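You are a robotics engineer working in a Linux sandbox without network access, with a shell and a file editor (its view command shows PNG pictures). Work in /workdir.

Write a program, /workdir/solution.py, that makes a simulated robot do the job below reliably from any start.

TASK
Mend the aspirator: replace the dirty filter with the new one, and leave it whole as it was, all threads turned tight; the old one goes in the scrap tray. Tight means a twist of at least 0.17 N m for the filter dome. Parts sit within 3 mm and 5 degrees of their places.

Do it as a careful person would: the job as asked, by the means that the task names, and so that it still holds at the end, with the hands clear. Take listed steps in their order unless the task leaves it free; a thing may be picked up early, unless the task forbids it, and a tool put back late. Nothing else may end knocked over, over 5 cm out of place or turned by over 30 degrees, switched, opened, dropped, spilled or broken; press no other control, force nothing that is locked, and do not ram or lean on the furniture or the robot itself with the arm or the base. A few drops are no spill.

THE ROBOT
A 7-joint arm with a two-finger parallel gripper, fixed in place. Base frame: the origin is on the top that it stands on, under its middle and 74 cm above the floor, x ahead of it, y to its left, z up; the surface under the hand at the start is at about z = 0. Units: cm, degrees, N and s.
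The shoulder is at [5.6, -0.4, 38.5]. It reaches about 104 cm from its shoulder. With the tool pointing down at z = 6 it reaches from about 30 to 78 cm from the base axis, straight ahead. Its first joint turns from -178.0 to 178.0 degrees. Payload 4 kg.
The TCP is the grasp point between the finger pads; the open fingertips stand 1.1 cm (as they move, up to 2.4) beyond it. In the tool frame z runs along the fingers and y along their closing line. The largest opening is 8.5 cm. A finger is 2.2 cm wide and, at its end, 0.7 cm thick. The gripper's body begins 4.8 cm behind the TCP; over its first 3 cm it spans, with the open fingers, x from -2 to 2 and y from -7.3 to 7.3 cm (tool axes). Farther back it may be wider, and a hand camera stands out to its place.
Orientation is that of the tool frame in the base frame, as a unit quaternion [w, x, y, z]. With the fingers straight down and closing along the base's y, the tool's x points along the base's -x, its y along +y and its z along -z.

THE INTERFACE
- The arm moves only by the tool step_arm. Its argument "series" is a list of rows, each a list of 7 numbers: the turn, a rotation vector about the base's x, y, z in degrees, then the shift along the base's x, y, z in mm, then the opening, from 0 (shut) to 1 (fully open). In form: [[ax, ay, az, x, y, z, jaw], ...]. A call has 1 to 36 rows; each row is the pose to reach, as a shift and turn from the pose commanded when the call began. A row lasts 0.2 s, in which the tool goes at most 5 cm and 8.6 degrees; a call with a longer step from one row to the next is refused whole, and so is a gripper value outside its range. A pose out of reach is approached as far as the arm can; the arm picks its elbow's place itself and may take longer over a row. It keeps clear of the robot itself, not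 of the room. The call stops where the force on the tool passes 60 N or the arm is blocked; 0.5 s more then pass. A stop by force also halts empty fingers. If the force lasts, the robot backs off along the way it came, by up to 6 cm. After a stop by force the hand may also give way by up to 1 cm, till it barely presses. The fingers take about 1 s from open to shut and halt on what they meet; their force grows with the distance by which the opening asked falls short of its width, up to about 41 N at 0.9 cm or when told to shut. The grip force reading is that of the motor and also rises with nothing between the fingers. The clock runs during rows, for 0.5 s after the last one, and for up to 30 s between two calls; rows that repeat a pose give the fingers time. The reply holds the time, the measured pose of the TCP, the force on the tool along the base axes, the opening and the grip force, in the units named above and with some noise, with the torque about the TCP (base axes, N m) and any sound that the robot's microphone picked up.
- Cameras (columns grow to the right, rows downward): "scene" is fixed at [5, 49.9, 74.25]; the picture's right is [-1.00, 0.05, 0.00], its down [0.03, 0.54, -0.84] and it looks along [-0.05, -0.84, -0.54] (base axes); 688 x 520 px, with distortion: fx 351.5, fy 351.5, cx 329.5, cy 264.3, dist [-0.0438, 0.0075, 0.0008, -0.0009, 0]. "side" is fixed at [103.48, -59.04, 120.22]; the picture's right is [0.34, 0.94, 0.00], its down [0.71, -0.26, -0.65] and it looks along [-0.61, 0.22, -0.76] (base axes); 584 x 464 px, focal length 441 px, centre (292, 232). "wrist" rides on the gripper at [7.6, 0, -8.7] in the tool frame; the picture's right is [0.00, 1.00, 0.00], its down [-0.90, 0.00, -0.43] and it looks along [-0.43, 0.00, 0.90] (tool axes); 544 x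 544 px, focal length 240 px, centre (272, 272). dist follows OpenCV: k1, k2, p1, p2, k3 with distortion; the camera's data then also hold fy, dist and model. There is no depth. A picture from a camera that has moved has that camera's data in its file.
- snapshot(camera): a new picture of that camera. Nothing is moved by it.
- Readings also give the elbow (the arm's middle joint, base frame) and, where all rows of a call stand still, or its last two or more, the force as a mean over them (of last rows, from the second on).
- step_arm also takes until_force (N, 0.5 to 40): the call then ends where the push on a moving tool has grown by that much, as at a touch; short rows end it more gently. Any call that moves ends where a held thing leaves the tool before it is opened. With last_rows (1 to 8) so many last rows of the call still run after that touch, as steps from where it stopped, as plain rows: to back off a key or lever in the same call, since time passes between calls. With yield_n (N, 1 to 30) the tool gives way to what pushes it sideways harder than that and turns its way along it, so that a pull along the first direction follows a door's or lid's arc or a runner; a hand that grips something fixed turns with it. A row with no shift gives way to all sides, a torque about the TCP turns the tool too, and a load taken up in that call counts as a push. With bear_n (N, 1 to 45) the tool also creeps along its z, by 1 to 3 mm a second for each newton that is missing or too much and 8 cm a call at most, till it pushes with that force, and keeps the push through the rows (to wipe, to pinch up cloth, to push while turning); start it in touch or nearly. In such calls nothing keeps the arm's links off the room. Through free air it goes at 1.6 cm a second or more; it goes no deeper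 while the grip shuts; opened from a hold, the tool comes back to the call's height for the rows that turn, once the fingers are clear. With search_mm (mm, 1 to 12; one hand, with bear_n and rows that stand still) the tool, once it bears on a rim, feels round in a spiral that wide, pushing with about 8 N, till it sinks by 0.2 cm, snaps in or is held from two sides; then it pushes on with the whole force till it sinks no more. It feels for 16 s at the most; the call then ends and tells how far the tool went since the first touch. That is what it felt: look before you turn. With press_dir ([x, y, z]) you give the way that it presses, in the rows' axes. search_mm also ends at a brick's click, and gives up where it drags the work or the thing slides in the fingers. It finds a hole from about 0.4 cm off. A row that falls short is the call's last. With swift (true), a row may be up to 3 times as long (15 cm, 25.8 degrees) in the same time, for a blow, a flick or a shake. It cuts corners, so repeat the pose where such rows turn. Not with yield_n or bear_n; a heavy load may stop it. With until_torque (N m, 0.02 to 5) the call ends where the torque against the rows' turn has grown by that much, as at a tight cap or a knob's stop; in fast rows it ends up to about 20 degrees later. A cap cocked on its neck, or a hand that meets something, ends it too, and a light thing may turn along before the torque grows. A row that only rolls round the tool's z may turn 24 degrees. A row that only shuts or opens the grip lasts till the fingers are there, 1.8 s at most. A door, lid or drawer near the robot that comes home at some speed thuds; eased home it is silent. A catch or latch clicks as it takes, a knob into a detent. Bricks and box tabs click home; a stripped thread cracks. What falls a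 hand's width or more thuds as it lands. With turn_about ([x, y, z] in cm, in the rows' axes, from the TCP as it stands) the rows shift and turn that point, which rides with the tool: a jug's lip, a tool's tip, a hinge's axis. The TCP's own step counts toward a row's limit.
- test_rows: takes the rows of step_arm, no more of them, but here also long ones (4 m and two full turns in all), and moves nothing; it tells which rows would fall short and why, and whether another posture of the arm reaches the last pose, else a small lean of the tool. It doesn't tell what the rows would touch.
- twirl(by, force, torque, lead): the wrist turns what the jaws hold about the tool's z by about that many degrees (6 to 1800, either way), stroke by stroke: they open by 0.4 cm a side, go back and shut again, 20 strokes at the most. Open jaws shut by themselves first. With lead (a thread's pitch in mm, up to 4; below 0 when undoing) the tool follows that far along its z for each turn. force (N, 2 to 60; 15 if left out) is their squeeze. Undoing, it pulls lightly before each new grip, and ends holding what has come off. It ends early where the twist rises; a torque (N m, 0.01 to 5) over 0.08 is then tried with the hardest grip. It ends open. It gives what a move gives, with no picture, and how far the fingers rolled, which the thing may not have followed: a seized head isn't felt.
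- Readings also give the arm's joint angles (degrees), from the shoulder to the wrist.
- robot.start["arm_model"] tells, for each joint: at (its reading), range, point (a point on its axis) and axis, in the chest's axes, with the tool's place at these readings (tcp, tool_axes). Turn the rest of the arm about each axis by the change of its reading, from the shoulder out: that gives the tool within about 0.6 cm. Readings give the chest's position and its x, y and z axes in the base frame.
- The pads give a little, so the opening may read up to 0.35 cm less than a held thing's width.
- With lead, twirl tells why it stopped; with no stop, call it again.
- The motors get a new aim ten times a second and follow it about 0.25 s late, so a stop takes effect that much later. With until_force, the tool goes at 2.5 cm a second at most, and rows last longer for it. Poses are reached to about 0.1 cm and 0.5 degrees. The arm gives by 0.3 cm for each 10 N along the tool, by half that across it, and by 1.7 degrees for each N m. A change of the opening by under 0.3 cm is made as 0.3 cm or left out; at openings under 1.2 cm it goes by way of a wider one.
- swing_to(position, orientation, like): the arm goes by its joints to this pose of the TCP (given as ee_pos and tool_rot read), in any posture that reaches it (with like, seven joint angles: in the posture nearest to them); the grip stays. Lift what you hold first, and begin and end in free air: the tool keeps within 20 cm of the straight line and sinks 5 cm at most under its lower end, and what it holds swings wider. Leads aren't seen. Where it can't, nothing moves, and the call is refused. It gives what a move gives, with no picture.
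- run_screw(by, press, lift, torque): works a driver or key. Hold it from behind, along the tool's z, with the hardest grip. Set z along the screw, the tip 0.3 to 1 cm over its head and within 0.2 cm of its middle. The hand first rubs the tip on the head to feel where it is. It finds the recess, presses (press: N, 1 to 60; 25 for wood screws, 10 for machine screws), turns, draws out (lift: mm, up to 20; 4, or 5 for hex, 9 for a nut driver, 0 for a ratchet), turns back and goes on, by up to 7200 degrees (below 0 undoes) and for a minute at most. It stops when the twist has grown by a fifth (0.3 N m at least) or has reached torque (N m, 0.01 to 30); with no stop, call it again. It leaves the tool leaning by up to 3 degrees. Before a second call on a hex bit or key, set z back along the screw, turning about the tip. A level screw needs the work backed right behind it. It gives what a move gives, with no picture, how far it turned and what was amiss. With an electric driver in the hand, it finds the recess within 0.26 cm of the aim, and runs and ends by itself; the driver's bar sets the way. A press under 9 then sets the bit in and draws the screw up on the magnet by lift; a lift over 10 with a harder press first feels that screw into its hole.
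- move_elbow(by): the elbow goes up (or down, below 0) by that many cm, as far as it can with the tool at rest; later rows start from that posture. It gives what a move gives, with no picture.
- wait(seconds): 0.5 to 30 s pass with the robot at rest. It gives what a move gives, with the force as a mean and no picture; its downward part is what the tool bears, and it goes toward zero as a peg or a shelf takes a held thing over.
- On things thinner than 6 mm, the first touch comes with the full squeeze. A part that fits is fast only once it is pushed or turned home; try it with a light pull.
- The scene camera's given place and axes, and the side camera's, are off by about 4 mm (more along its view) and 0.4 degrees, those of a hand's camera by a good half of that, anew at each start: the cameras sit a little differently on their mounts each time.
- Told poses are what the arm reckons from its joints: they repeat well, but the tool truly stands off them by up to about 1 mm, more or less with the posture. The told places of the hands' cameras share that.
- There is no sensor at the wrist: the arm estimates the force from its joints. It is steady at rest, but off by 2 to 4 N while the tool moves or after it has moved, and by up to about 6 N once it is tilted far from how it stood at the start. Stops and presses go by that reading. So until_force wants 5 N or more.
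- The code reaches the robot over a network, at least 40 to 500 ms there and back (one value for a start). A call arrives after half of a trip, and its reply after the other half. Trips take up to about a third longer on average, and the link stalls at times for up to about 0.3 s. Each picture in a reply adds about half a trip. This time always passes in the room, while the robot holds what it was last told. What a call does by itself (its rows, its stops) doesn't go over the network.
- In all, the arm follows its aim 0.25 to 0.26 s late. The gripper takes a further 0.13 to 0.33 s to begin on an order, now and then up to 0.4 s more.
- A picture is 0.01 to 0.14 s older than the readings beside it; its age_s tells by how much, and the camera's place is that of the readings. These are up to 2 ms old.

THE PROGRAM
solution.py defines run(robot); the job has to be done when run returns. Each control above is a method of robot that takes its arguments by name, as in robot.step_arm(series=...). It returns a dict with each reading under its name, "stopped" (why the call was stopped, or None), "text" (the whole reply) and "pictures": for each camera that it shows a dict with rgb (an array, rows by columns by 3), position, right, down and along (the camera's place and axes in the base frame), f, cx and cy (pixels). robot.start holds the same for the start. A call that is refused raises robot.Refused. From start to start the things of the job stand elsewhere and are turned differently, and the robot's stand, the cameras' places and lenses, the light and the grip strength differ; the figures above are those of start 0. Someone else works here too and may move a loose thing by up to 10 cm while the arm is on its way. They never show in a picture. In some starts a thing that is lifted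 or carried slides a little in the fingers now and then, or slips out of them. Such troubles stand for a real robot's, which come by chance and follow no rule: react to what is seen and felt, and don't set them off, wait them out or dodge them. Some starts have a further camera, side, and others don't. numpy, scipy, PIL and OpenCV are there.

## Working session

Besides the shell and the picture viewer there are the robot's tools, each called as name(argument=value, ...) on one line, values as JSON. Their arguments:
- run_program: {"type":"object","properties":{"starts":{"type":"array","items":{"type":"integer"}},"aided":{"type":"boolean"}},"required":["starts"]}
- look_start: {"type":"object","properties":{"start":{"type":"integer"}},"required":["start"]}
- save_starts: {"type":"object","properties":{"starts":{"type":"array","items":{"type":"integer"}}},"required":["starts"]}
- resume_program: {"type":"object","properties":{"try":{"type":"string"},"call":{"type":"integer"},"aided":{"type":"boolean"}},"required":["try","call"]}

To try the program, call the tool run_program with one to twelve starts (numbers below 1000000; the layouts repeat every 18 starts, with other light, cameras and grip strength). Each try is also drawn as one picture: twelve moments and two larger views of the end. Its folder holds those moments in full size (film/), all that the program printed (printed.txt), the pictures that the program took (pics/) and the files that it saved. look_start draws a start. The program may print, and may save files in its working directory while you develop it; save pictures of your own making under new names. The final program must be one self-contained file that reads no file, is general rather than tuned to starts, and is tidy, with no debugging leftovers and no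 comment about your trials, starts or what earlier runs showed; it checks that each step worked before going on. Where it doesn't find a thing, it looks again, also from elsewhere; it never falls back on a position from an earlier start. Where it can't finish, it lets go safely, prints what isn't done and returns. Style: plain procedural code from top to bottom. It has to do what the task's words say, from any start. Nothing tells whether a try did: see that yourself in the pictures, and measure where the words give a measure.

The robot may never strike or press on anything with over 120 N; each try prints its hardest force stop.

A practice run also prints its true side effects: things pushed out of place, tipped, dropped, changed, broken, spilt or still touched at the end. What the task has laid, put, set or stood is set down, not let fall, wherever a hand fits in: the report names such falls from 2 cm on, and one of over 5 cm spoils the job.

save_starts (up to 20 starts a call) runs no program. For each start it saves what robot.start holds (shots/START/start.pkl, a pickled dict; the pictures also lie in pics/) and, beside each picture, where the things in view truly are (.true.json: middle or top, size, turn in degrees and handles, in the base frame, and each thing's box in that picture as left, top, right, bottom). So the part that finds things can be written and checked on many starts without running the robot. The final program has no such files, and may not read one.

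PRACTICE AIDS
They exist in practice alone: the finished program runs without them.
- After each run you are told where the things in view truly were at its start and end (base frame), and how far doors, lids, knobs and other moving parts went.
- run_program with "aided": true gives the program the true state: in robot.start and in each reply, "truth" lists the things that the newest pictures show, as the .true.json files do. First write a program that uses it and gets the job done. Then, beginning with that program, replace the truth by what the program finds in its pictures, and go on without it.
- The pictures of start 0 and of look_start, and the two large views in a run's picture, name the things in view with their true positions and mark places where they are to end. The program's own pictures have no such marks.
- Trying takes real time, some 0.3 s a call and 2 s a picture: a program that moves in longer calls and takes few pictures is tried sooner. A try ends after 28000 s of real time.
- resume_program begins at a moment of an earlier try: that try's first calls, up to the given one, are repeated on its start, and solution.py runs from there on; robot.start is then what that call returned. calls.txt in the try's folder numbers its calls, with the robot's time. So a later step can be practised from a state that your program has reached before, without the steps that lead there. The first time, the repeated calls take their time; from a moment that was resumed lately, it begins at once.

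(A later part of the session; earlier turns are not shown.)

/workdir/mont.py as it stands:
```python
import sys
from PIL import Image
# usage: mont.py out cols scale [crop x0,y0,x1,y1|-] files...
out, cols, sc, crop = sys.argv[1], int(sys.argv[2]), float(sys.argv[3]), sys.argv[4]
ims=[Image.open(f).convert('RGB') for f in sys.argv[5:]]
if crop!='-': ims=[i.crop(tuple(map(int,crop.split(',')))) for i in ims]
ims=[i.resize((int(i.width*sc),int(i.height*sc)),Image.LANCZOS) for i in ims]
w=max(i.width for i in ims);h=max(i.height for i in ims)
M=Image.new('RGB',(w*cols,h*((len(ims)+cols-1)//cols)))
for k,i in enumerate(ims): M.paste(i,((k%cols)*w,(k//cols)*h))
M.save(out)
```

```bash
cd /workdir; cat > lib.py <<'E'
import numpy as np, cv2, pickle
from scipy.spatial.transform import Rotation as Rot

def quat_R(q):
    return Rot.from_quat([q[1], q[2], q[3], q[0]]).as_matrix()
def R_quat(R):
    q = Rot.from_matrix(R).as_quat()
    return [float(q[3]), float(q[0]), float(q[1]), float(q[2])]
def down(h, lean=0.0):
    """camera side heads to azimuth h; lean>0 tilts the fingers toward the camera side (camera rises)."""
    R0 = np.diag([1.0, -1.0, -1.0])
    return Rot.from_euler('z', h, degrees=True).as_matrix() @ Rot.from_euler('y', -lean, degrees=True).as_matrix() @ R0
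S = {}
def note(r):
    S['r'] = r
    S['p'] = np.array(r['ee_pos'], float)
    S['R'] = quat_R(r['tool_rot'])
    S['q'] = np.array(r['joint angles'], float)
    return r
def rows_to(p, R, jaw, step=4.0, ang=8.0):
    d = np.array(p, float) - S['p']
    rv = Rot.from_matrix(R @ S['R'].T).as_rotvec(degrees=True)
    n = int(max(1, np.ceil(np.linalg.norm(d) / step), np.ceil(np.linalg.norm(rv) / ang)))
    return [[*map(float, rv * k / n), *map(float, d * 10 * k / n), float(jaw)] for k in range(1, n + 1)]
def move(robot, p, R=None, jaw=None, step=4.0, ang=8.0, hold=0, **kw):
    if R is None: R = S['R']
    if jaw is None: jaw = S['jaw']
    S['jaw'] = jaw
    while True:
        rows = rows_to(p, R, jaw, step, ang)
        rows += [rows[-1]] * hold
        r = note(robot.step_arm(series=rows[:36], **kw))
        if len(rows) <= 36 or r['stopped']: break
    print('move', np.round(p, 2), '->', brief(r))
    return r
def grip(robot, jaw, n=2):
    S['jaw'] = jaw
    r = note(robot.step_arm(series=[[0, 0, 0, 0, 0, 0, jaw]] * n))
    print('grip', jaw, '->', brief(r))
    return r
def brief(r):
    return ' | '.join(l for l in r['text'].split('\n') if not l.startswith(('chest', 'elbow', 'joints allow')))
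def snap(robot, cam='wrist'):
    r = robot.snapshot(camera=cam)
    if 'truth' in r: print('   truth', [(t['name'], t.get('centre'), t['yaw'], t.get('tilt')) for t in r['truth'] if t['name'] in ('aspirator', 'new filter', 'dirty filter', 'filter dome')])
    return r
ZERO_P = np.array([[6.0, 0, 25.64], [6.0, -0.54, 38.48], [6.0, -1.18, 59.52], [6.0, -0.54, 80.56], [6.0, 0.1, 101.4], [6.0, 0.11, 112.0], [6.0, 0.13, 128.74]])
ZERO_A = np.array([[0, 0, 1], [0, 1, 0], [0, 0, -1], [0, 1, 0], [0, 0, -1], [0, 1, 0], [0, 0, -1.0]])
def fk(q):
    R = np.eye(3); t = np.zeros(3); pts = []; axs = []
    for i in range(7):
        a = R @ ZERO_A[i]; p = R @ ZERO_P[i] + t
        pts.append(p); axs.append(a)
        Ri = cv2.Rodrigues(a * np.radians(q[i]))[0]
        R = Ri @ R; t = Ri @ (t - p) + p
    return R @ [6.0, 0.13, 142.95] + t, R @ np.diag([-1.0, -1, 1]), np.array(pts), np.array(axs)
def ik(p, R):
    w = np.array(p) - 30.95 * R[:, 2]
    az = np.degrees(np.arctan2(w[1], w[0] - 6))
    best = None
    for j5, j6 in ((0, 60), (90, 60), (-90, 60), (0, -40)):
      for j7 in (0, 120, -120):
        q = np.array([az, 40, 0, 80, j5, j6, j7], float)
        for it in range(60):
            pp, RR, pts, axs = fk(q)
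            e = np.r_[p - pp, 30 * cv2.Rodrigues(R @ RR.T)[0].ravel()]
            if np.linalg.norm(e) < 0.01: break
            J = np.r_[np.cross(axs, pp - pts).T, 30 * axs.T]; J[:, 2] = 0
            dq = np.degrees(J.T @ np.linalg.solve(J @ J.T + np.eye(6), e))
            q += dq * min(1, 20 / np.abs(dq).max())
        q = (q + 180) % 360 - 180
        if np.linalg.norm(e) < 0.05 and q[3] > 2 and abs(q[5]) < 117:
            c = abs(q[4]) + max(0, abs(q[6]) - 150) * 10
            if best is None or c < best[0]: best = (c, q)
    return None if best is None else best[1]
def swing(robot, p, R):
    q = ik(np.array(p, float), R)
    r = note(robot.swing_to(position=list(map(float, p)), orientation=R_quat(R), like=list(map(float, q))))
    print('swing', np.round(p, 2), np.round(q), '->', brief(r))
    return r
E
cat > ex2.py <<'E'
def run(robot):
    note(robot.start); S['jaw'] = 1.0
    T = {t['name']: t for t in robot.start['truth']}
    dome = np.array(T['filter dome']['centre']); nf = np.array(T['new filter']['centre'])
    move(robot, S['p'] + [0, 0, 6])
    swing(robot, [dome[0], dome[1], 38], down(50))
    snap(robot)
    move(robot, [dome[0]-3, dome[1]-3, 30], down(50, -35)); snap(robot)
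    move(robot, [dome[0], dome[1], 20], down(50, -35)); snap(robot)
    move(robot, [dome[0], dome[1], 13], down(50, -35)); snap(robot)
    move(robot, [dome[0], dome[1], 18], down(50)); snap(robot)
    move(robot, [dome[0], dome[1], 10], down(50)); snap(robot)
    grip(robot, 0.5); snap(robot)
    r = note(robot.twirl(by=-900, force=25, lead=-2)); print(r['text'])
    snap(robot)
E
cat lib.py ex2.py > solution.py
```

```text
(no output)
```

run_program(starts=[0], aided=true)

```text
start 0: the program ran to its end; ended at 94 s after 17 calls; force stops 0; side effects: none; picture: runs/003_start0/film.png
truly, at the start (base frame, cm): aspirator middle [59.4, -15.1, 4.2], turned 141.0 degrees; new filter middle [70.0, -31.7, 2.3], turned -154.0 degrees; filter dome middle [55.3, -12.5, 9.1], turned 141.0 degrees; dirty filter middle [55.3, -12.5, 9.1], turned 141.0 degrees; scrap tray top [41.4, -1.0, 0.4], turned 115.0 degrees; filter leaflet middle [32.7, -22.1, 13.3], turned 140.0 degrees
truly, at the end (base frame, cm): aspirator middle [59.4, -15.1, 4.2], turned 141.0 degrees; new filter middle [70.0, -31.7, 2.3], turned -154.0 degrees; filter dome middle [55.3, -12.5, 9.9], turned 103.0 degrees; dirty filter middle [55.3, -12.5, 9.1], turned 141.0 degrees; scrap tray top [41.4, -1.0, 0.4], turned 115.0 degrees; scrap tray middle [41.4, -1.0, 1.4], turned 115.0 degrees; filter leaflet middle [32.7, -22.1, 13.3], turned 140.0 degrees; filter board middle [73.1, -28.7, 0.5], turned 136.0 degrees
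 55.3 -12.5  13. ] -> time: 16.9 | ee_pos: [55.28, -12.52, 13.03] | tool_rot: [0.124, 0.864, 0.403, -0.274] | force: [-1.1, -0.5, -0.8] | moment: [-0.03, -0.08, -0.18] | grip_width: 8.52 | grasp_force: 0.1 | joint angles: [4.2, 61.2, 7.1, 69.3, 20.6, 74.5, 40.6]
   truth [('aspirator', [59.4, -15.1, 4.2], 141.0, 0), ('new filter', [70.0, -31.7, 2.3], -154.0, 90), ('filter dome', [55.3, -12.5, 9.1], 141.0, 0), ('dirty filter', [55.3, -12.5, 9.1], 141.0, 0)]
move [ 55.3 -12.5  18. ] -> time: 19.9 | ee_pos: [55.29, -12.51, 18.01] | tool_rot: [0.002, 0.907, 0.422, 0.001] | force: [-1.3, -0.1, -0.4] | moment: [0.11, -0.16, -0.15] | grip_width: 8.52 | grasp_force: 0.0 | joint angles: [-19.3, 41.5, -8.0, 91.3, 7.3, 47.6, 58.2]
   truth [('aspirator', [59.4, -15.1, 4.2], 141.0, 0), ('new filter', [70.0, -31.7, 2.3], -154.0, 90), ('filter dome', [55.3, -12.5, 9.1], 141.0, 0), ('dirty filter', [55.3, -12.5, 9.1], 141.0, 0)]
move [ 55.3 -12.5  10. ] -> time: 21.8 | ee_pos: [55.3, -12.54, 10.01] | tool_rot: [0.002, 0.907, 0.422, 0.001] | force: [-2.5, -0.2, 1.2] | moment: [-0.04, -0.39, -0.1] | grip_width: 8.52 | grasp_force: 0.1 | joint angles: [-18.5, 49.5, -6.7, 93.6, 8.6, 37.3, 57.1]
   truth [('aspirator', [59.4, -15.1, 4.2], 141.0, 0), ('new filter', [70.0, -31.7, 2.3], -154.0, 90), ('filter dome', [55.3, -12.5, 9.1], 141.0, 0), ('dirty filter', [55.3, -12.5, 9.1], 141.0, 0)]
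grip 0.5 -> time: 24.1 | ee_pos: [55.26, -12.52, 10.02] | tool_rot: [0.001, 0.907, 0.422, 0.0] | force: [-3.2, 0.1, 1.8] | mean force: [-2.78, -0.08, 1.7] | moment: [0.02, -0.26, -0.17] | grip_width: 5.24 | grasp_force: 35.0 | joint angles: [-18.5, 49.5, -6.8, 93.6, 8.6, 37.3, 57.1]
   truth [('aspirator', [59.4, -15.1, 4.2], 141.0, 0), ('new filter', [70.0, -31.7, 2.3], -154.0, 90), ('filter dome', [55.3, -12.5, 9.1], 141.0, 0), ('dirty filter', [55.3, -12.5, 9.1], 141.0, 0)]
time: 93.9
ee_pos: [55.25, -12.53, 10.87]
tool_rot: [0.001, -0.09, 0.996, -0.001]
force: [-0.4, -0.7, -0.2]
mean force: [-0.36, -0.63, -0.34]
moment: [0.15, 0.01, -0.03]
grip_width: 6.53
grasp_force: 0.0
joint angles: [-39.8, 58.1, -44.9, 92.6, 50.3, 51.3, 165.4]
elbow: [32.79, -23.3, 61.1]
chest position: [0.01, -0.02, 38.47]
chest axes: [[1.0, 0.0, 0.0], [0.0, 1.0, 0.0], [0.0, 0.0, 1.0]]
fingers rolled: -681.0
strokes: 6
   truth [('aspirator', [59.4, -15.1, 4.2], 141.0, 0), ('new filter', [70.0, -31.7, 2.3], -154.0, 90), ('filter dome', [55.3, -12.5, 9.9], 103.0, 0), ('dirty filter', [55.3, -12.5, 9.1], 141.0, 0)]
```

```bash
cd /workdir; P=runs/003_start0/pics; ls $P/*wrist.png; head -5 runs/003_start0/printed.txt | cut -c1-400; python3 mont.py a.png 4 1.5 122,120,422,420 $(ls $P/*wrist.png | tail -8)
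```

```text
runs/003_start0/pics/000_wrist.png
runs/003_start0/pics/004_wrist.png
runs/003_start0/pics/006_wrist.png
runs/003_start0/pics/008_wrist.png
runs/003_start0/pics/011_wrist.png
runs/003_start0/pics/013_wrist.png
runs/003_start0/pics/015_wrist.png
runs/003_start0/pics/018_wrist.png
runs/003_start0/pics/021_wrist.png
move [ 33.71 -42.81  40.19] -> time: 1.1 | ee_pos: [33.69, -42.86, 40.24] | tool_rot: [0.0, 0.0, 1.0, -0.001] | force: [-1.8, -0.5, -1.3] | moment: [0.09, -0.22, -0.03] | grip_width: 8.52 | grasp_force: 0.1 | joint angles: [-47.4, 28.4, 17.1, 70.4, -8.1, 82.3, -116.4]
swing [ 55.3 -12.5  38. ] [-14.  29.   0.  73.   0.  78.  64.] -> time: 11.1 | ee_pos: [55.29, -12.51, 38.02] | tool_rot: [-0.002, 0.906, 0.423, -0.001] | force: [-0.7, -0.8, 0.7] | moment: [0.07, -0.01, -0.06] | grip_width: 8.52 | grasp_force: 0.0 | joint angles: [-14.7, 28.6, -0.5, 73.2, 0.2, 78.3, 64.2]
   truth [('aspirator', [59.4, -15.1, 4.2], 141.0, 0), ('new filter', [70.0, -31.7, 2.3], -154.0, 90), ('filter dome', [55.3, -12.5, 9.1], 141.0, 0), ('dirty filter', [55.3, -12.5, 9.1], 141.0, 0)]
move [ 52.3 -15.5  30. ] -> time: 13.3 | ee_pos: [52.28, -15.57, 30.03] | tool_rot: [0.129, 0.865, 0.403, -0.27] | force: [-1.6, 0.3, -2.2] | moment: [-0.17, -0.15, 0.04] | grip_width: 8.52 | grasp_force: 0.1 | joint angles: [2.2, 43.8, 8.3, 71.6, 22.4, 86.3, 49.1]
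   truth [('aspirator', [59.4, -15.1, 4.2], 141.0, 0), ('new filter', [70.0, -31.7, 2.3], -154.0, 90), ('filter dome', [55.3, -12.5, 9.1], 141.0, 0), ('dirty filter', [55.3, -12.5, 9.1], 141.0, 0)]
```

View /workdir/a.png

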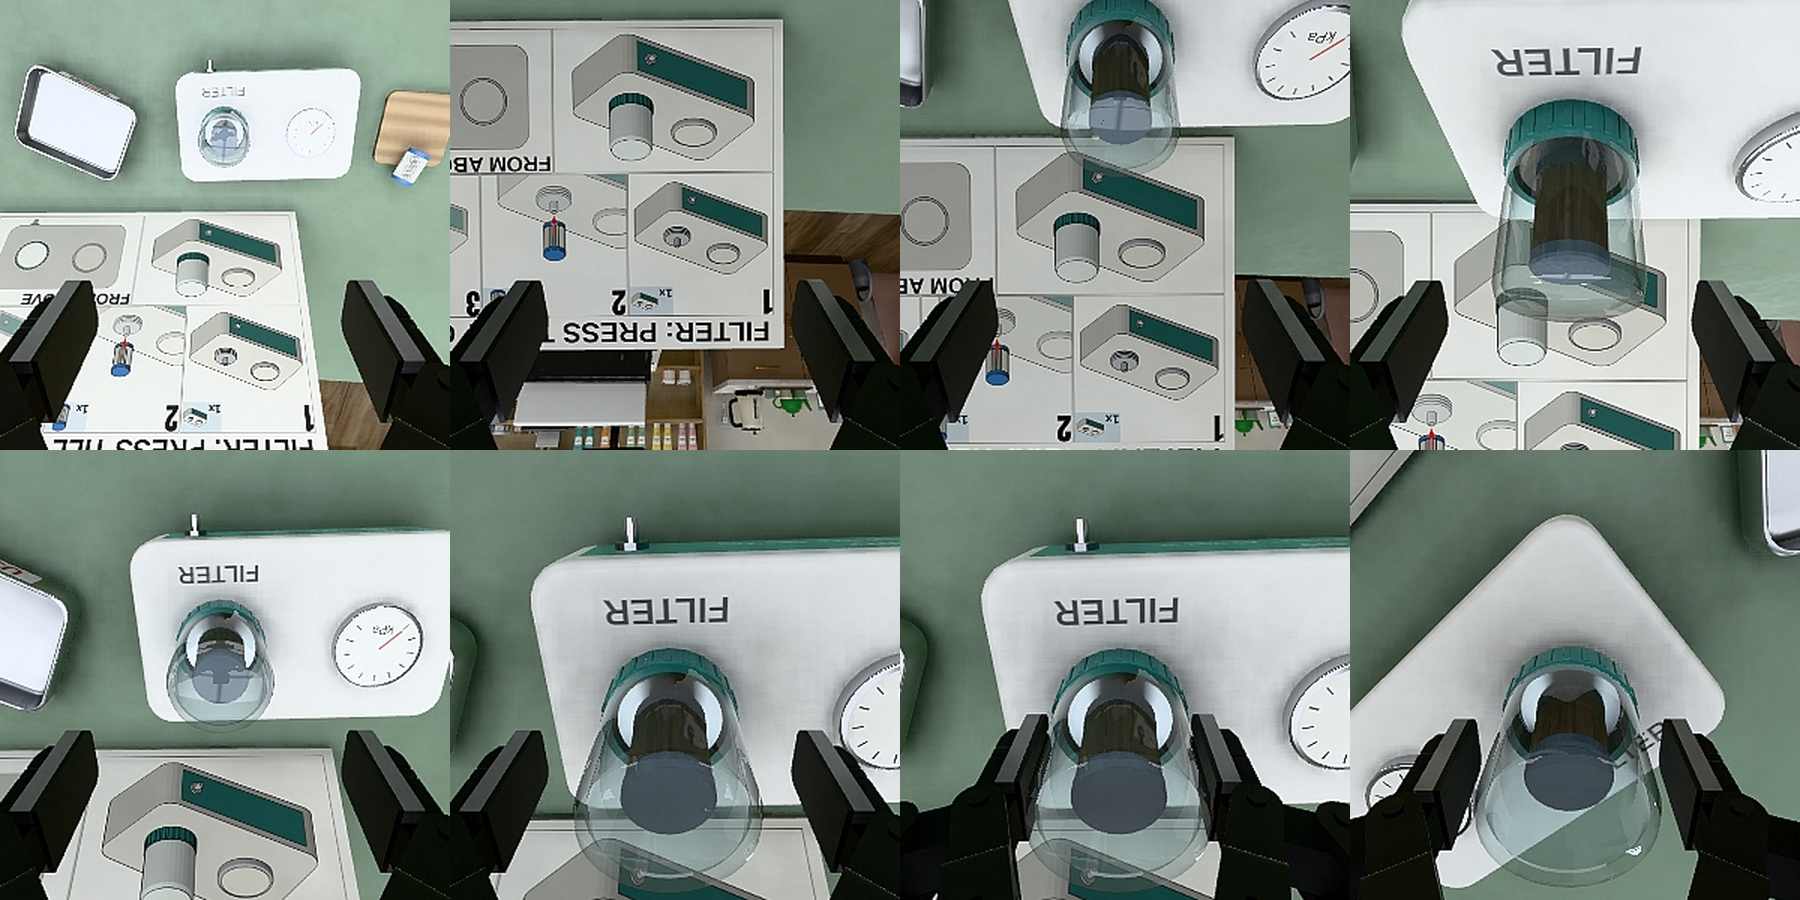

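```bash
cd /workdir; cat runs/003_start0/calls.txt; cat > ex3.py <<'E'
def run(robot):
    note(robot.start); S['jaw'] = 1.0
    grip(robot, 0.5)
    r = move(robot, S['p'] + [0, 0, 1.0], step=0.1, until_force=8)
    snap(robot)
    r = note(robot.twirl(by=-720, force=25, lead=-3)); print(r['text'])
    snap(robot)
E
cat lib.py ex3.py > solution.py
```

```text
1 1.1 s step_arm
2 11.1 s swing_to
3 11.4 s snapshot
4 13.3 s step_arm
5 13.6 s snapshot
6 15.3 s step_arm
7 15.6 s snapshot
8 16.9 s step_arm
9 17.2 s snapshot
10 19.9 s step_arm
11 20.2 s snapshot
12 21.8 s step_arm
13 22.0 s snapshot
14 24.1 s step_arm
15 24.4 s snapshot
16 93.9 s twirl
17 94.2 s snapshot
```

resume_program(try="runs/003_start0", call=17, aided=true)

```text
start 0: the program ran to its end; ended at 118 s after 5 calls; force stops 0; side effects: peel dome is still touched; picture: runs/004_start0/film.png
truly, at the start (base frame, cm): aspirator middle [59.4, -15.1, 4.2], turned 141.0 degrees; new filter middle [70.0, -31.7, 2.3], turned -154.0 degrees; filter dome middle [55.3, -12.5, 9.1], turned 141.0 degrees; dirty filter middle [55.3, -12.5, 9.1], turned 141.0 degrees; scrap tray top [41.4, -1.0, 0.4], turned 115.0 degrees; filter leaflet middle [32.7, -22.1, 13.3], turned 140.0 degrees
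truly, at the end (base frame, cm): aspirator middle [59.4, -15.1, 4.2], turned 141.0 degrees; new filter middle [70.0, -31.7, 2.3], turned -154.0 degrees; filter dome middle [55.2, -12.5, 10.5], turned -77.0 degrees; dirty filter middle [55.3, -12.5, 9.1], turned 141.0 degrees; scrap tray top [41.4, -1.0, 0.4], turned 115.0 degrees; scrap tray middle [41.4, -1.0, 1.4], turned 115.0 degrees; filter leaflet middle [32.7, -22.1, 13.3], turned 140.0 degrees; filter board middle [73.1, -28.7, 0.5], turned 136.0 degrees
grip 0.5 -> time: 96.1 | ee_pos: [55.24, -12.51, 10.9] | tool_rot: [0.001, -0.09, 0.996, -0.001] | force: [-0.4, -0.6, 0.2] | mean force: [-0.47, -0.66, -0.01] | moment: [0.14, 0.03, -0.03] | grip_width: 5.24 | grasp_force: 36.6 | joint angles: [-39.8, 58.1, -44.9, 92.6, 50.3, 51.3, 165.4]
move [ 55.24 -12.51  11.9 ] -> time: 97.9 | ee_pos: [55.24, -12.51, 10.9] | tool_rot: [0.001, -0.09, 0.996, -0.001] | force: [-0.4, -0.6, -0.3] | moment: [0.12, 0.02, -0.04] | grip_width: 5.24 | grasp_force: 37.0 | joint angles: [-39.8, 58.1, -44.9, 92.6, 50.3, 51.3, 165.4] | stopped in row 5: the force on the tool changed by as much as was asked; the commanded pose now lies on the row's line, as far along as the tool got
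   truth [('aspirator', [59.4, -15.1, 4.2], 141.0, 0), ('new filter', [70.0, -31.7, 2.3], -154.0, 90), ('filter dome', [55.3, -12.5, 9.9], 103.0, 0), ('dirty filter', [55.3, -12.5, 9.1], 141.0, 0)]
time: 117.6
ee_pos: [55.2, -12.45, 11.49]
tool_rot: [0.003, -0.089, 0.996, -0.002]
force: [0.5, 1.0, -1.8]
moment: [-0.17, 0.09, -0.14]
grip_width: 5.24
grasp_force: 39.1
joint angles: [-40.2, 57.6, -45.7, 92.9, 50.4, 51.7, 165.1]
elbow: [32.5, -23.32, 61.42]
chest position: [0.01, -0.02, 38.47]
chest axes: [[1.0, 0.0, 0.0], [0.0, 1.0, 0.0], [0.0, 0.0, 1.0]]
fingers rolled: -180.0
strokes: 2
stopped: it has come off its thread and is still held
   truth [('aspirator', [59.4, -15.1, 4.2], 141.0, 0), ('new filter', [70.0, -31.7, 2.3], -154.0, 90), ('filter dome', [55.2, -12.5, 10.5], -77.0, 0), ('dirty filter', [55.3, -12.5, 9.1], 141.0, 0)]
```

```bash
cd /workdir; cat runs/004_start0/calls.txt | tail -6; cat > ex4.py <<'E'
def run(robot):
    note(robot.start); S['jaw'] = 0.5
    dome = np.array([55.3, -12.5, 0])
    move(robot, S['p'] + [0, 0, 6], step=0.5, until_force=10); snap(robot)
    move(robot, [66, 0, 17.5], down(50)); snap(robot)
    move(robot, [66, 0, 6], down(50))
    move(robot, [66, 0, 3], down(50), step=0.15, until_force=6); snap(robot)
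    grip(robot, 1.0); snap(robot)
    move(robot, [66, 0, 17], down(50)); snap(robot)
    move(robot, [55.3, -12.5, 17], down(50)); snap(robot)
    move(robot, [55.3, -12.5, 10.8], down(50), jaw=0.6); snap(robot)
    grip(robot, 0.2); snap(robot)
    for k in range(8):
        move(robot, S['p'] + [0, 0, 0.3], step=0.1, hold=2)
    snap(robot)
    move(robot, [55.3, -12.5, 16], down(50)); snap(robot)
    move(robot, [41.4, -1, 16], down(50)); snap(robot)
    move(robot, [41.4, -1, 6], down(50))
    move(robot, [41.4, -1, 3], down(50), step=0.15, until_force=6); snap(robot)
    grip(robot, 0.6); snap(robot)
    move(robot, [41.4, -1, 16], down(50), jaw=0.6); snap(robot)
    move(robot, [55.3, -12.5, 16], down(50), jaw=1); snap(robot)
    move(robot, [55.3, -12.5, 10.5], down(50)); snap(robot)
    move(robot, [55.3, -12.5, 10], down(50, -35)); snap(robot)
    move(robot, [55.3, -12.5, 16], down(50))
E
cat lib.py ex4.py > solution.py
```

```text
17 94.2 s snapshot
18 96.1 s step_arm
19 97.9 s step_arm
20 98.2 s snapshot
21 117.6 s twirl
22 117.9 s snapshot
```

resume_program(try="runs/004_start0", call=22, aided=true)

```text
start 0: the program ran to its end; ended at 181 s after 44 calls; force stops 0; side effects: none; picture: runs/005_start0/film.png
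truly, at the start (base frame, cm): aspirator middle [59.4, -15.1, 4.2], turned 141.0 degrees; new filter middle [70.0, -31.7, 2.3], turned -154.0 degrees; filter dome middle [55.3, -12.5, 9.1], turned 141.0 degrees; dirty filter middle [55.3, -12.5, 9.1], turned 141.0 degrees; scrap tray top [41.4, -1.0, 0.4], turned 115.0 degrees; filter leaflet middle [32.7, -22.1, 13.3], turned 140.0 degrees
truly, at the end (base frame, cm): aspirator middle [59.4, -15.1, 4.2], turned 141.0 degrees; new filter middle [70.0, -31.7, 2.3], turned -154.0 degrees; filter dome middle [66.1, 0.0, 3.3], turned 152.0 degrees; dirty filter middle [41.4, -1.0, 2.5], turned 150.0 degrees; scrap tray top [41.4, -1.0, 0.4], turned 115.0 degrees; scrap tray middle [41.4, -1.0, 1.4], turned 115.0 degrees; filter leaflet middle [32.7, -22.1, 13.3], turned 140.0 degrees; filter board middle [73.1, -28.7, 0.5], turned 136.0 degrees
orce: [0.3, 0.5, 0.8] | mean force: [0.3, 0.36, 1.09] | moment: [0.0, 0.1, -0.05] | grip_width: 5.12 | grasp_force: 0.1 | joint angles: [-3.8, 48.6, -3.0, 124.2, 19.8, 7.6, 32.1]
   truth [('aspirator', [59.4, -15.1, 4.2], 141.0, 0), ('new filter', [70.0, -31.7, 2.3], -154.0, 90), ('filter dome', [66.1, 0.0, 3.3], 152.0, 0), ('dirty filter', [41.4, -1.0, 2.5], 150.0, 0)]
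move [41.4 -1.  16. ] -> time: 172.2 | ee_pos: [41.39, -1.04, 16.03] | tool_rot: [0.0, 0.906, 0.423, 0.001] | force: [-1.4, -0.1, -0.9] | moment: [-0.04, -0.14, 0.02] | grip_width: 5.12 | grasp_force: 0.0 | joint angles: [-12.5, 31.1, -14.2, 122.4, 15.4, 28.1, 36.7]
   truth [('aspirator', [59.4, -15.1, 4.2], 141.0, 0), ('new filter', [70.0, -31.7, 2.3], -154.0, 90), ('filter dome', [66.1, 0.0, 3.3], 152.0, 0), ('dirty filter', [41.4, -1.0, 2.5], 150.0, 0)]
move [ 55.3 -12.5  16. ] -> time: 174.4 | ee_pos: [55.32, -12.48, 15.93] | tool_rot: [-0.004, 0.906, 0.423, -0.001] | force: [-1.5, 0.7, -0.4] | moment: [-0.07, -0.25, -0.09] | grip_width: 8.52 | grasp_force: 0.0 | joint angles: [-24.2, 44.7, -15.9, 91.2, 14.9, 46.6, 52.3]
   truth [('aspirator', [59.4, -15.1, 4.2], 141.0, 0), ('new filter', [70.0, -31.7, 2.3], -154.0, 90), ('filter dome', [66.1, 0.0, 3.3], 152.0, 0), ('dirty filter', [41.4, -1.0, 2.5], 150.0, 0)]
move [ 55.3 -12.5  10.5] -> time: 176.1 | ee_pos: [55.31, -12.5, 10.57] | tool_rot: [0.003, 0.906, 0.423, 0.001] | force: [0.0, -0.4, -0.4] | moment: [0.08, 0.0, -0.11] | grip_width: 8.52 | grasp_force: 0.0 | joint angles: [-22.5, 49.6, -13.5, 93.4, 17.0, 38.7, 50.3]
   truth [('aspirator', [59.4, -15.1, 4.2], 141.0, 0), ('new filter', [70.0, -31.7, 2.3], -154.0, 90), ('filter dome', [66.1, 0.0, 3.3], 152.0, 0), ('dirty filter', [41.4, -1.0, 2.5], 150.0, 0)]
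move [ 55.3 -12.5  10. ] -> time: 178.3 | ee_pos: [55.23, -12.55, 10.01] | tool_rot: [0.127, 0.866, 0.401, -0.272] | force: [-0.7, 0.9, -2.5] | moment: [-0.27, 0.1, -0.12] | grip_width: 8.52 | grasp_force: 0.0 | joint angles: [1.7, 63.9, 1.8, 69.5, 25.3, 72.6, 35.9]
   truth [('aspirator', [59.4, -15.1, 4.2], 141.0, 0), ('new filter', [70.0, -31.7, 2.3], -154.0, 90), ('filter dome', [66.1, 0.0, 3.3], 152.0, 0), ('dirty filter', [41.4, -1.0, 2.5], 150.0, 0)]
move [ 55.3 -12.5  16. ] -> time: 180.7 | ee_pos: [55.31, -12.46, 16.01] | tool_rot: [0.001, 0.905, 0.425, 0.0] | force: [-1.8, -0.3, -0.4] | moment: [0.01, -0.17, -0.07] | grip_width: 8.52 | grasp_force: 0.0 | joint angles: [-22.9, 44.1, -14.1, 91.9, 13.8, 45.6, 53.2]
```

```bash
cd /workdir; P=runs/005_start0/pics; grep -v truth runs/005_start0/printed.txt | sed 's/| tool_rot[^|]*//; s/| joint angles[^|]*//' | cut -c1-260 | head -24; ls $P/*wrist.png | wc -l; python3 mont.py a.png 6 1.1 122,120,422,420 $(ls $P/*wrist.png | tail -17)
```

```text
move [ 55.19 -12.46  17.5 ] -> time: 121.2 | ee_pos: [55.17, -12.47, 17.57] | force: [-1.3, -0.5, -1.7] | moment: [0.09, -0.07, -0.21] | grip_width: 5.24 | grasp_force: 39.5 
move [66.   0.  17.5] -> time: 126.0 | ee_pos: [65.99, -0.04, 17.46] | force: [-1.5, 0.1, -2.0] | moment: [0.02, -0.13, -0.1] | grip_width: 5.17 | grasp_force: 35.4 
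move [66  0  6] -> time: 128.1 | ee_pos: [66.01, 0.03, 6.02] | force: [-1.1, -1.6, -0.1] | moment: [0.3, 0.01, -0.09] | grip_width: 5.17 | grasp_force: 36.7 
move [66  0  3] -> time: 131.8 | ee_pos: [66.07, 0.04, 4.39] | force: [-1.4, -1.5, 2.0] | moment: [0.2, -0.01, -0.09] | grip_width: 5.17 | grasp_force: 36.7 | stopped in row 15: the force on the tool changed by as much as was asked; the commanded pose now lies
grip 1.0 -> time: 134.1 | ee_pos: [66.07, 0.05, 4.38] | force: [-1.0, -1.6, 1.1] | mean force: [-0.97, -1.58, 1.16] | moment: [0.22, -0.01, -0.1] | grip_width: 8.52 | grasp_force: 0.0 
move [66  0 17] -> time: 136.1 | ee_pos: [65.9, -0.05, 16.97] | force: [-1.6, -0.2, 0.2] | moment: [0.03, -0.12, 0.04] | grip_width: 8.52 | grasp_force: 0.1 
move [ 55.3 -12.5  17. ] -> time: 138.3 | ee_pos: [55.3, -12.49, 16.98] | force: [-1.1, 0.0, 0.5] | moment: [0.16, -0.13, -0.21] | grip_width: 8.52 | grasp_force: 0.1 
move [ 55.3 -12.5  10.8] -> time: 140.5 | ee_pos: [55.31, -12.54, 10.8] | force: [-1.3, 0.6, -1.2] | moment: [-0.03, -0.17, -0.23] | grip_width: 5.12 | grasp_force: 0.1 
grip 0.2 -> time: 142.7 | ee_pos: [55.28, -12.51, 10.84] | force: [-2.5, 1.5, -0.2] | mean force: [-1.78, 0.84, -0.6] | moment: [-0.01, -0.08, -0.2] | grip_width: 2.81 | grasp_force: 37.0 
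move [ 55.28 -12.51  11.14] -> time: 145.1 | ee_pos: [55.29, -12.51, 10.84] | force: [-3.5, 0.6, -9.0] | mean force: [-3.04, 0.67, -8.43] | moment: [-0.02, -0.11, -0.2] | grip_width: 2.81 | grasp_force: 36.9 
move [ 55.29 -12.51  11.14] -> time: 147.1 | ee_pos: [55.36, -12.48, 11.61] | force: [-6.3, 0.5, -3.1] | mean force: [-6.53, 0.58, -2.8] | moment: [0.02, 0.04, -0.2] | grip_width: 2.81 | grasp_force: 37.1 | heard: pop
move [ 55.36 -12.48  11.91] -> time: 149.1 | ee_pos: [55.35, -12.48, 11.86] | force: [-6.0, 0.2, -4.2] | mean force: [-5.89, 0.11, -4.23] | moment: [0.09, 0.06, -0.18] | grip_width: 2.81 | grasp_force: 37.4 
move [ 55.35 -12.48  12.16] -> time: 151.1 | ee_pos: [55.37, -12.49, 12.09] | force: [0.3, -0.6, -1.1] | mean force: [0.22, -0.66, -0.86] | moment: [0.02, 0.03, -0.24] | grip_width: 2.81 | grasp_force: 36.9 
move [ 55.37 -12.49  12.39] -> time: 153.1 | ee_pos: [55.36, -12.49, 12.3] | force: [-0.2, 0.3, -2.0] | mean force: [-0.05, 0.29, -2.02] | moment: [-0.1, -0.02, -0.22] | grip_width: 2.81 | grasp_force: 37.4 
move [ 55.36 -12.49  12.6 ] -> time: 155.0 | ee_pos: [55.33, -12.49, 12.59] | force: [0.2, 0.8, -1.4] | mean force: [0.17, 0.78, -1.39] | moment: [-0.18, 0.0, -0.16] | grip_width: 2.81 | grasp_force: 37.0 
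move [ 55.33 -12.49  12.89] -> time: 157.0 | ee_pos: [55.32, -12.47, 12.94] | force: [-0.2, 0.5, -1.3] | mean force: [-0.18, 0.52, -1.24] | moment: [-0.06, 0.02, -0.14] | grip_width: 2.81 | grasp_force: 37.1 
move [ 55.32 -12.47  13.24] -> time: 159.1 | ee_pos: [55.34, -12.48, 13.23] | force: [-0.1, 0.8, -1.5] | mean force: [-0.03, 0.7, -1.34] | moment: [-0.21, 0.13, -0.15] | grip_width: 2.81 | grasp_force: 36.9 
move [ 55.3 -12.5  16. ] -> time: 160.6 | ee_pos: [55.32, -12.57, 16.03] | force: [-0.5, -0.3, -1.3] | moment: [0.08, -0.05, -0.15] | grip_width: 2.81 | grasp_force: 37.0 
move [41.4 -1.  16. ] -> time: 162.8 | ee_pos: [41.38, -0.94, 15.98] | force: [0.6, -1.3, -0.2] | moment: [0.37, 0.18, 0.0] | grip_width: 2.81 | grasp_force: 36.9 
move [41.4 -1.   6. ] -> time: 164.6 | ee_pos: [41.43, -1.0, 5.94] | force: [0.0, -0.3, 1.2] | moment: [0.02, -0.05, -0.09] | grip_width: 2.75 | grasp_force: 36.5 
move [41.4 -1.   3. ] -> time: 168.4 | ee_pos: [41.41, -1.02, 4.23] | force: [0.1, 0.5, 1.8] | moment: [0.03, 0.11, -0.09] | grip_width: 2.75 | grasp_force: 35.9 | stopped in row 15: the force on the tool changed by as much as was asked; the commanded pose now
grip 0.6 -> time: 170.4 | ee_pos: [41.42, -1.01, 4.24] | force: [0.3, 0.5, 0.8] | mean force: [0.3, 0.36, 1.09] | moment: [0.0, 0.1, -0.05] | grip_width: 5.12 | grasp_force: 0.1 
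move [41.4 -1.  16. ] -> time: 172.2 | ee_pos: [41.39, -1.04, 16.03] | force: [-1.4, -0.1, -0.9] | moment: [-0.04, -0.14, 0.02] | grip_width: 5.12 | grasp_force: 0.0 
move [ 55.3 -12.5  16. ] -> time: 174.4 | ee_pos: [55.32, -12.48, 15.93] | force: [-1.5, 0.7, -0.4] | moment: [-0.07, -0.25, -0.09] | grip_width: 8.52 | grasp_force: 0.0 
18
```

View /workdir/a.png

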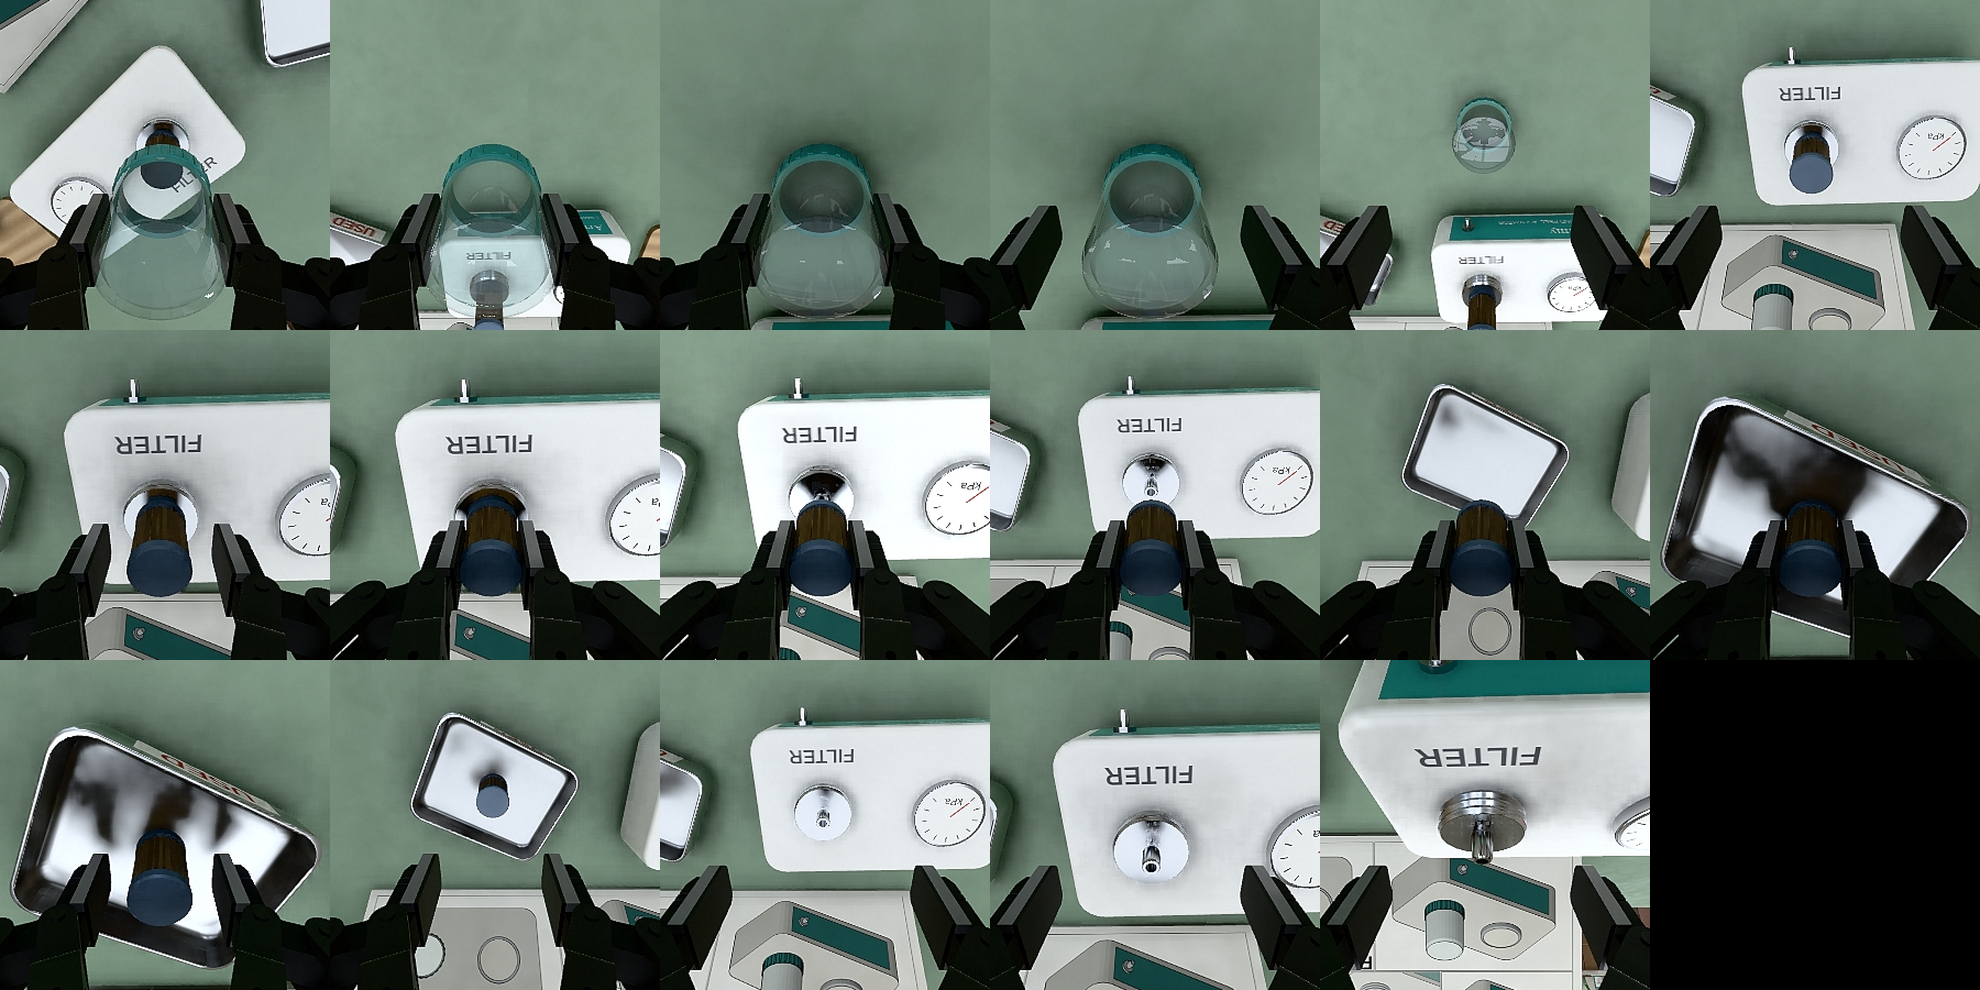

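```bash
cd /workdir; cat runs/005_start0/calls.txt | tail -2; cat > ex5.py <<'E'
def run(robot):
    note(robot.start); S['jaw'] = 1.0
    nf = np.array([70.0, -31.7, 2.3])
    move(robot, [55.3, -12.5, 25])
    swing(robot, [70, -31.7, 18], down(26)); snap(robot)
    move(robot, [70, -31.7, 8], down(26)); snap(robot)
    move(robot, [70, -31.7, 8], down(26, -25)); snap(robot)
    move(robot, [70, -31.7, 18], down(26))
    move(robot, [70, -31.7, 18], down(-64))
    move(robot, [70, -31.7, 12], down(-154)); snap(robot)
    R = down(-154, -20)
    g = nf + 0.5 * down(-154)[:, 0] - 1.5 * R[:, 2]
    move(robot, g - 5 * R[:, 2], R, jaw=0.6); snap(robot)
    move(robot, g, R, step=1); snap(robot)
    grip(robot, 0.2); snap(robot)
    move(robot, g + [0, 0, 20], R); snap(robot)
    R2 = down(10, 70)
    swing(robot, [62, 16, 20], R2); snap(robot); snap(robot, 'scene'); snap(robot, 'side')
    move(robot, [62, 16, 5], R2)
    move(robot, [62, 16, 2], R2, step=0.12, until_force=5); snap(robot); snap(robot, 'scene'); snap(robot, 'side')
    grip(robot, 0.6); snap(robot)
    move(robot, S['p'] - 3 * R2[:, 2] + [0, 0, 8], R2); snap(robot)
    move(robot, [62, 16, 15], down(10)); snap(robot)
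E
cat lib.py ex5.py > solution.py
```

```text
65 178.7 s snapshot
66 180.7 s step_arm
```

resume_program(try="runs/005_start0", call=66, aided=true)

```text
start 0: the program ran to its end; ended at 239 s after 34 calls; force stops 0; side effects: none; picture: runs/006_start0/film.png
truly, at the start (base frame, cm): aspirator middle [59.4, -15.1, 4.2], turned 141.0 degrees; new filter middle [70.0, -31.7, 2.3], turned -154.0 degrees; filter dome middle [55.3, -12.5, 9.1], turned 141.0 degrees; dirty filter middle [55.3, -12.5, 9.1], turned 141.0 degrees; scrap tray top [41.4, -1.0, 0.4], turned 115.0 degrees; filter leaflet middle [32.7, -22.1, 13.3], turned 140.0 degrees
truly, at the end (base frame, cm): aspirator middle [59.4, -15.1, 4.2], turned 141.0 degrees; new filter middle [63.4, 16.3, 2.1], turned -169.0 degrees; filter dome middle [66.1, 0.0, 3.3], turned 143.0 degrees; dirty filter middle [41.3, -1.1, 2.5], turned 152.0 degrees; scrap tray top [41.4, -1.0, 0.4], turned 115.0 degrees; scrap tray middle [41.4, -1.0, 1.4], turned 115.0 degrees
-0.23, -0.09] | grip_width: 2.81 | grasp_force: 37.0 | joint angles: [22.2, 82.0, 0.7, 121.0, -11.0, -92.8, -5.0]
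move [62 16  2] -> time: 229.4 | ee_pos: [62.02, 16.02, 3.18] | tool_rot: [-0.053, 0.815, 0.071, 0.573] | force: [-3.6, 1.1, 2.5] | moment: [-0.31, -0.22, -0.12] | grip_width: 2.81 | grasp_force: 37.1 | joint angles: [21.9, 84.6, 0.7, 118.8, -10.7, -93.2, -5.5] | stopped in row 18: the force on the tool changed by as much as was asked; the commanded pose now lies on the row's line, as far along as the tool got
   truth [('aspirator', [59.4, -15.1, 4.2], 141.0, 0), ('new filter', [63.3, 16.3, 2.2], -170.0, 3), ('filter dome', [66.1, 0.0, 3.3], 143.0, 0), ('dirty filter', [41.3, -1.1, 2.5], 152.0, 0)]
   truth [('aspirator', [59.4, -15.1, 4.2], 141.0, 0), ('new filter', [63.3, 16.3, 2.2], -170.0, 3), ('filter dome', [66.1, 0.0, 3.3], 143.0, 0), ('dirty filter', [41.3, -1.1, 2.5], 152.0, 0)]
   truth [('aspirator', [59.4, -15.1, 4.2], 141.0, 0), ('new filter', [63.3, 16.3, 2.2], -170.0, 3), ('filter dome', [66.1, 0.0, 3.3], 143.0, 0), ('dirty filter', [41.3, -1.1, 2.5], 152.0, 0)]
grip 0.6 -> time: 232.6 | ee_pos: [62.02, 16.02, 3.19] | tool_rot: [-0.053, 0.817, 0.071, 0.57] | force: [-4.1, 1.5, 1.9] | mean force: [-4.18, 1.43, 2.01] | moment: [-0.36, -0.15, -0.15] | grip_width: 5.12 | grasp_force: 0.1 | joint angles: [21.8, 84.2, 0.7, 119.0, -10.5, -92.5, -5.5]
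   truth [('aspirator', [59.4, -15.1, 4.2], 141.0, 0), ('new filter', [63.4, 16.3, 2.1], -169.0, 0), ('filter dome', [66.1, 0.0, 3.3], 143.0, 0), ('dirty filter', [41.3, -1.1, 2.5], 152.0, 0)]
move [59.24 15.53 12.22] -> time: 234.4 | ee_pos: [59.14, 15.44, 12.23] | tool_rot: [-0.048, 0.816, 0.07, 0.572] | force: [-2.5, 1.3, -0.5] | moment: [-0.07, -0.34, -0.14] | grip_width: 5.12 | grasp_force: 0.1 | joint angles: [22.7, 72.4, -0.3, 132.9, -12.5, -94.9, -5.2]
   truth [('aspirator', [59.4, -15.1, 4.2], 141.0, 0), ('new filter', [63.4, 16.3, 2.1], -169.0, 0), ('filter dome', [66.1, 0.0, 3.3], 143.0, 0), ('dirty filter', [41.3, -1.1, 2.5], 152.0, 0)]
move [62 16 15] -> time: 238.6 | ee_pos: [62.09, 15.98, 14.98] | tool_rot: [0.0, 0.996, 0.087, 0.0] | force: [-1.1, 1.5, -1.2] | moment: [-0.26, -0.15, -0.12] | grip_width: 5.12 | grasp_force: 0.0 | joint angles: [19.3, 51.6, 6.8, 74.9, -6.6, 53.8, -1.1]
   truth [('aspirator', [59.4, -15.1, 4.2], 141.0, 0), ('new filter', [63.4, 16.3, 2.1], -169.0, 0), ('filter dome', [66.1, 0.0, 3.3], 143.0, 0), ('dirty filter', [41.3, -1.1, 2.5], 152.0, 0)]
```

```bash
cd /workdir; P=runs/006_start0/pics; sed 's/| tool_rot[^|]*//; s/| moment[^|]*//' runs/006_start0/printed.txt | sed "s/('aspirator[^)]*)//; s/('filter dome.*//" | cut -c1-240 | head -26; python3 mont.py a.png 6 1.1 122,120,422,420 $(ls $P/*wrist.png | tail -13); python3 mont.py b.png 2 1.3 - $(ls $P/*scene.png $P/*side.png| tail -4)
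```

```text
move [ 55.3 -12.5  25. ] -> time: 182.8 | ee_pos: [55.25, -12.48, 25.05] | force: [-0.1, 1.1, 0.4] | grip_width: 8.52 | grasp_force: 0.0 | joint angles: [-24.0, 36.6, -16.1, 86.6, 11.5, 58.5, 55.2]
swing [ 70.  -31.7  18. ] [-26.  72.   0.  22.  -0.  86.  52.] -> time: 186.7 | ee_pos: [69.99, -31.74, 18.01] | force: [-1.7, -0.6, 1.7] | grip_width: 8.52 | grasp_force: 0.2 | joint angles: [-26.9, 72.9, -3.2, 20.7, 3.2, 86.7, 51.8]
   truth [, ('new filter', [70.0, -31.7, 2.3], -154.0, 90), 
move [ 70.  -31.7   8. ] -> time: 189.3 | ee_pos: [70.01, -31.69, 8.01] | force: [-0.3, 0.4, -0.5] | grip_width: 8.52 | grasp_force: 0.1 | joint angles: [-26.5, 77.6, -0.1, 28.1, 0.0, 74.1, 52.6]
   truth [, ('new filter', [70.0, -31.7, 2.3], -154.0, 90), 
move [ 70.  -31.7   8. ] -> time: 191.5 | ee_pos: [69.96, -31.65, 8.05] | force: [-0.9, 1.0, 0.1] | grip_width: 8.52 | grasp_force: 0.1 | joint angles: [-24.0, 88.7, 6.7, 2.3, -1.3, 93.1, 50.3] | out of reach, approached as far as the arm c
   truth [, ('new filter', [70.0, -31.7, 2.3], -154.0, 90), 
move [ 70.  -31.7  18. ] -> time: 193.5 | ee_pos: [69.93, -31.72, 17.93] | force: [-2.1, 0.2, 0.0] | grip_width: 8.52 | grasp_force: 0.0 | joint angles: [-25.9, 72.2, 4.0, 22.2, -4.0, 85.8, 53.5]
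move [ 70.  -31.7  18. ] -> time: 196.7 | ee_pos: [70.09, -31.59, 18.1] | force: [0.1, 0.2, 0.1] | grip_width: 8.52 | grasp_force: 0.0 | joint angles: [-24.2, 72.8, 13.3, 20.6, -12.4, 87.4, -35.1]
move [ 70.  -31.7  12. ] -> time: 199.9 | ee_pos: [69.93, -31.8, 11.89] | force: [-0.4, 0.9, 2.6] | grip_width: 8.52 | grasp_force: 0.1 | joint angles: [-22.1, 75.5, 22.3, 26.9, -21.8, 79.7, -122.1]
   truth [, ('new filter', [70.0, -31.7, 2.3], -154.0, 90), 
move [ 67.55 -32.89   8.41] -> time: 202.5 | ee_pos: [67.52, -32.84, 8.41] | force: [-0.7, -0.3, 0.5] | grip_width: 5.12 | grasp_force: 0.0 | joint angles: [-32.4, 65.9, 8.3, 59.6, -33.7, 49.7, -97.6]
   truth [, ('new filter', [70.0, -31.7, 2.3], -154.0, 90), 
move [ 69.09 -32.14   3.71] -> time: 205.1 | ee_pos: [69.13, -32.13, 3.7] | force: [-2.3, -0.3, 0.0] | grip_width: 5.12 | grasp_force: 0.1 | joint angles: [-31.4, 71.6, 8.0, 55.9, -34.6, 47.4, -98.0]
   truth [, ('new filter', [70.0, -31.7, 2.3], -154.0, 90), 
grip 0.2 -> time: 207.6 | ee_pos: [69.11, -32.14, 3.71] | force: [-2.1, -0.1, 0.3] | mean force: [-2.04, -0.13, 0.15] | grip_width: 2.81 | grasp_force: 36.7 | joint angles: [-31.4, 71.5, 8.0, 55.9, -34.6, 47.4, -98.0]
   truth [, ('new filter', [70.0, -31.7, 2.3], 121.0, 90), 
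move [ 69.09 -32.14  23.71] -> time: 209.8 | ee_pos: [69.09, -32.08, 23.68] | force: [0.4, 0.4, -0.5] | grip_width: 2.81 | grasp_force: 37.0 | joint angles: [-29.7, 56.2, 12.7, 51.1, -30.7, 66.6, -107.2]
   truth [, ('new filter', [70.0, -31.7, 22.3], 111.0, 90), 
swing [62 16 20] [ 22.  57.   0. 134. -11. -80.  -2.] -> time: 222.2 | ee_pos: [62.01, 16.03, 19.96] | force: [-2.9, 0.8, 0.0] | grip_width: 2.81 | grasp_force: 37.0 | joint angles: [22.0, 56.7, 0.1, 133.6, -11.6, -79.8, -2.2]
   truth [, ('new filter', [63.3, 16.3, 19.0], -170.0, 2), 
   truth [, ('new filter', [63.3, 16.3, 19.0], -170.0, 2), 
   truth [, ('new filter', [63.3, 16.3, 19.0], -170.0, 2), 
move [62 16  5] -> time: 225.1 | ee_pos: [62.02, 16.04, 5.03] | force: [-3.2, 0.6, -0.1] | grip_width: 2.81 | grasp_force: 37.0 | joint angles: [22.2, 82.0, 0.7, 121.0, -11.0, -92.8, -5.0]
move [62 16  2] -> time: 229.4 | ee_pos: [62.02, 16.02, 3.18] | force: [-3.6, 1.1, 2.5] | grip_width: 2.81 | grasp_force: 37.1 | joint angles: [21.9, 84.6, 0.7, 118.8, -10.7, -93.2, -5.5] | stopped in row 18: the force on the tool changed b
   truth [, ('new filter', [63.3, 16.3, 2.2], -170.0, 3), 
```

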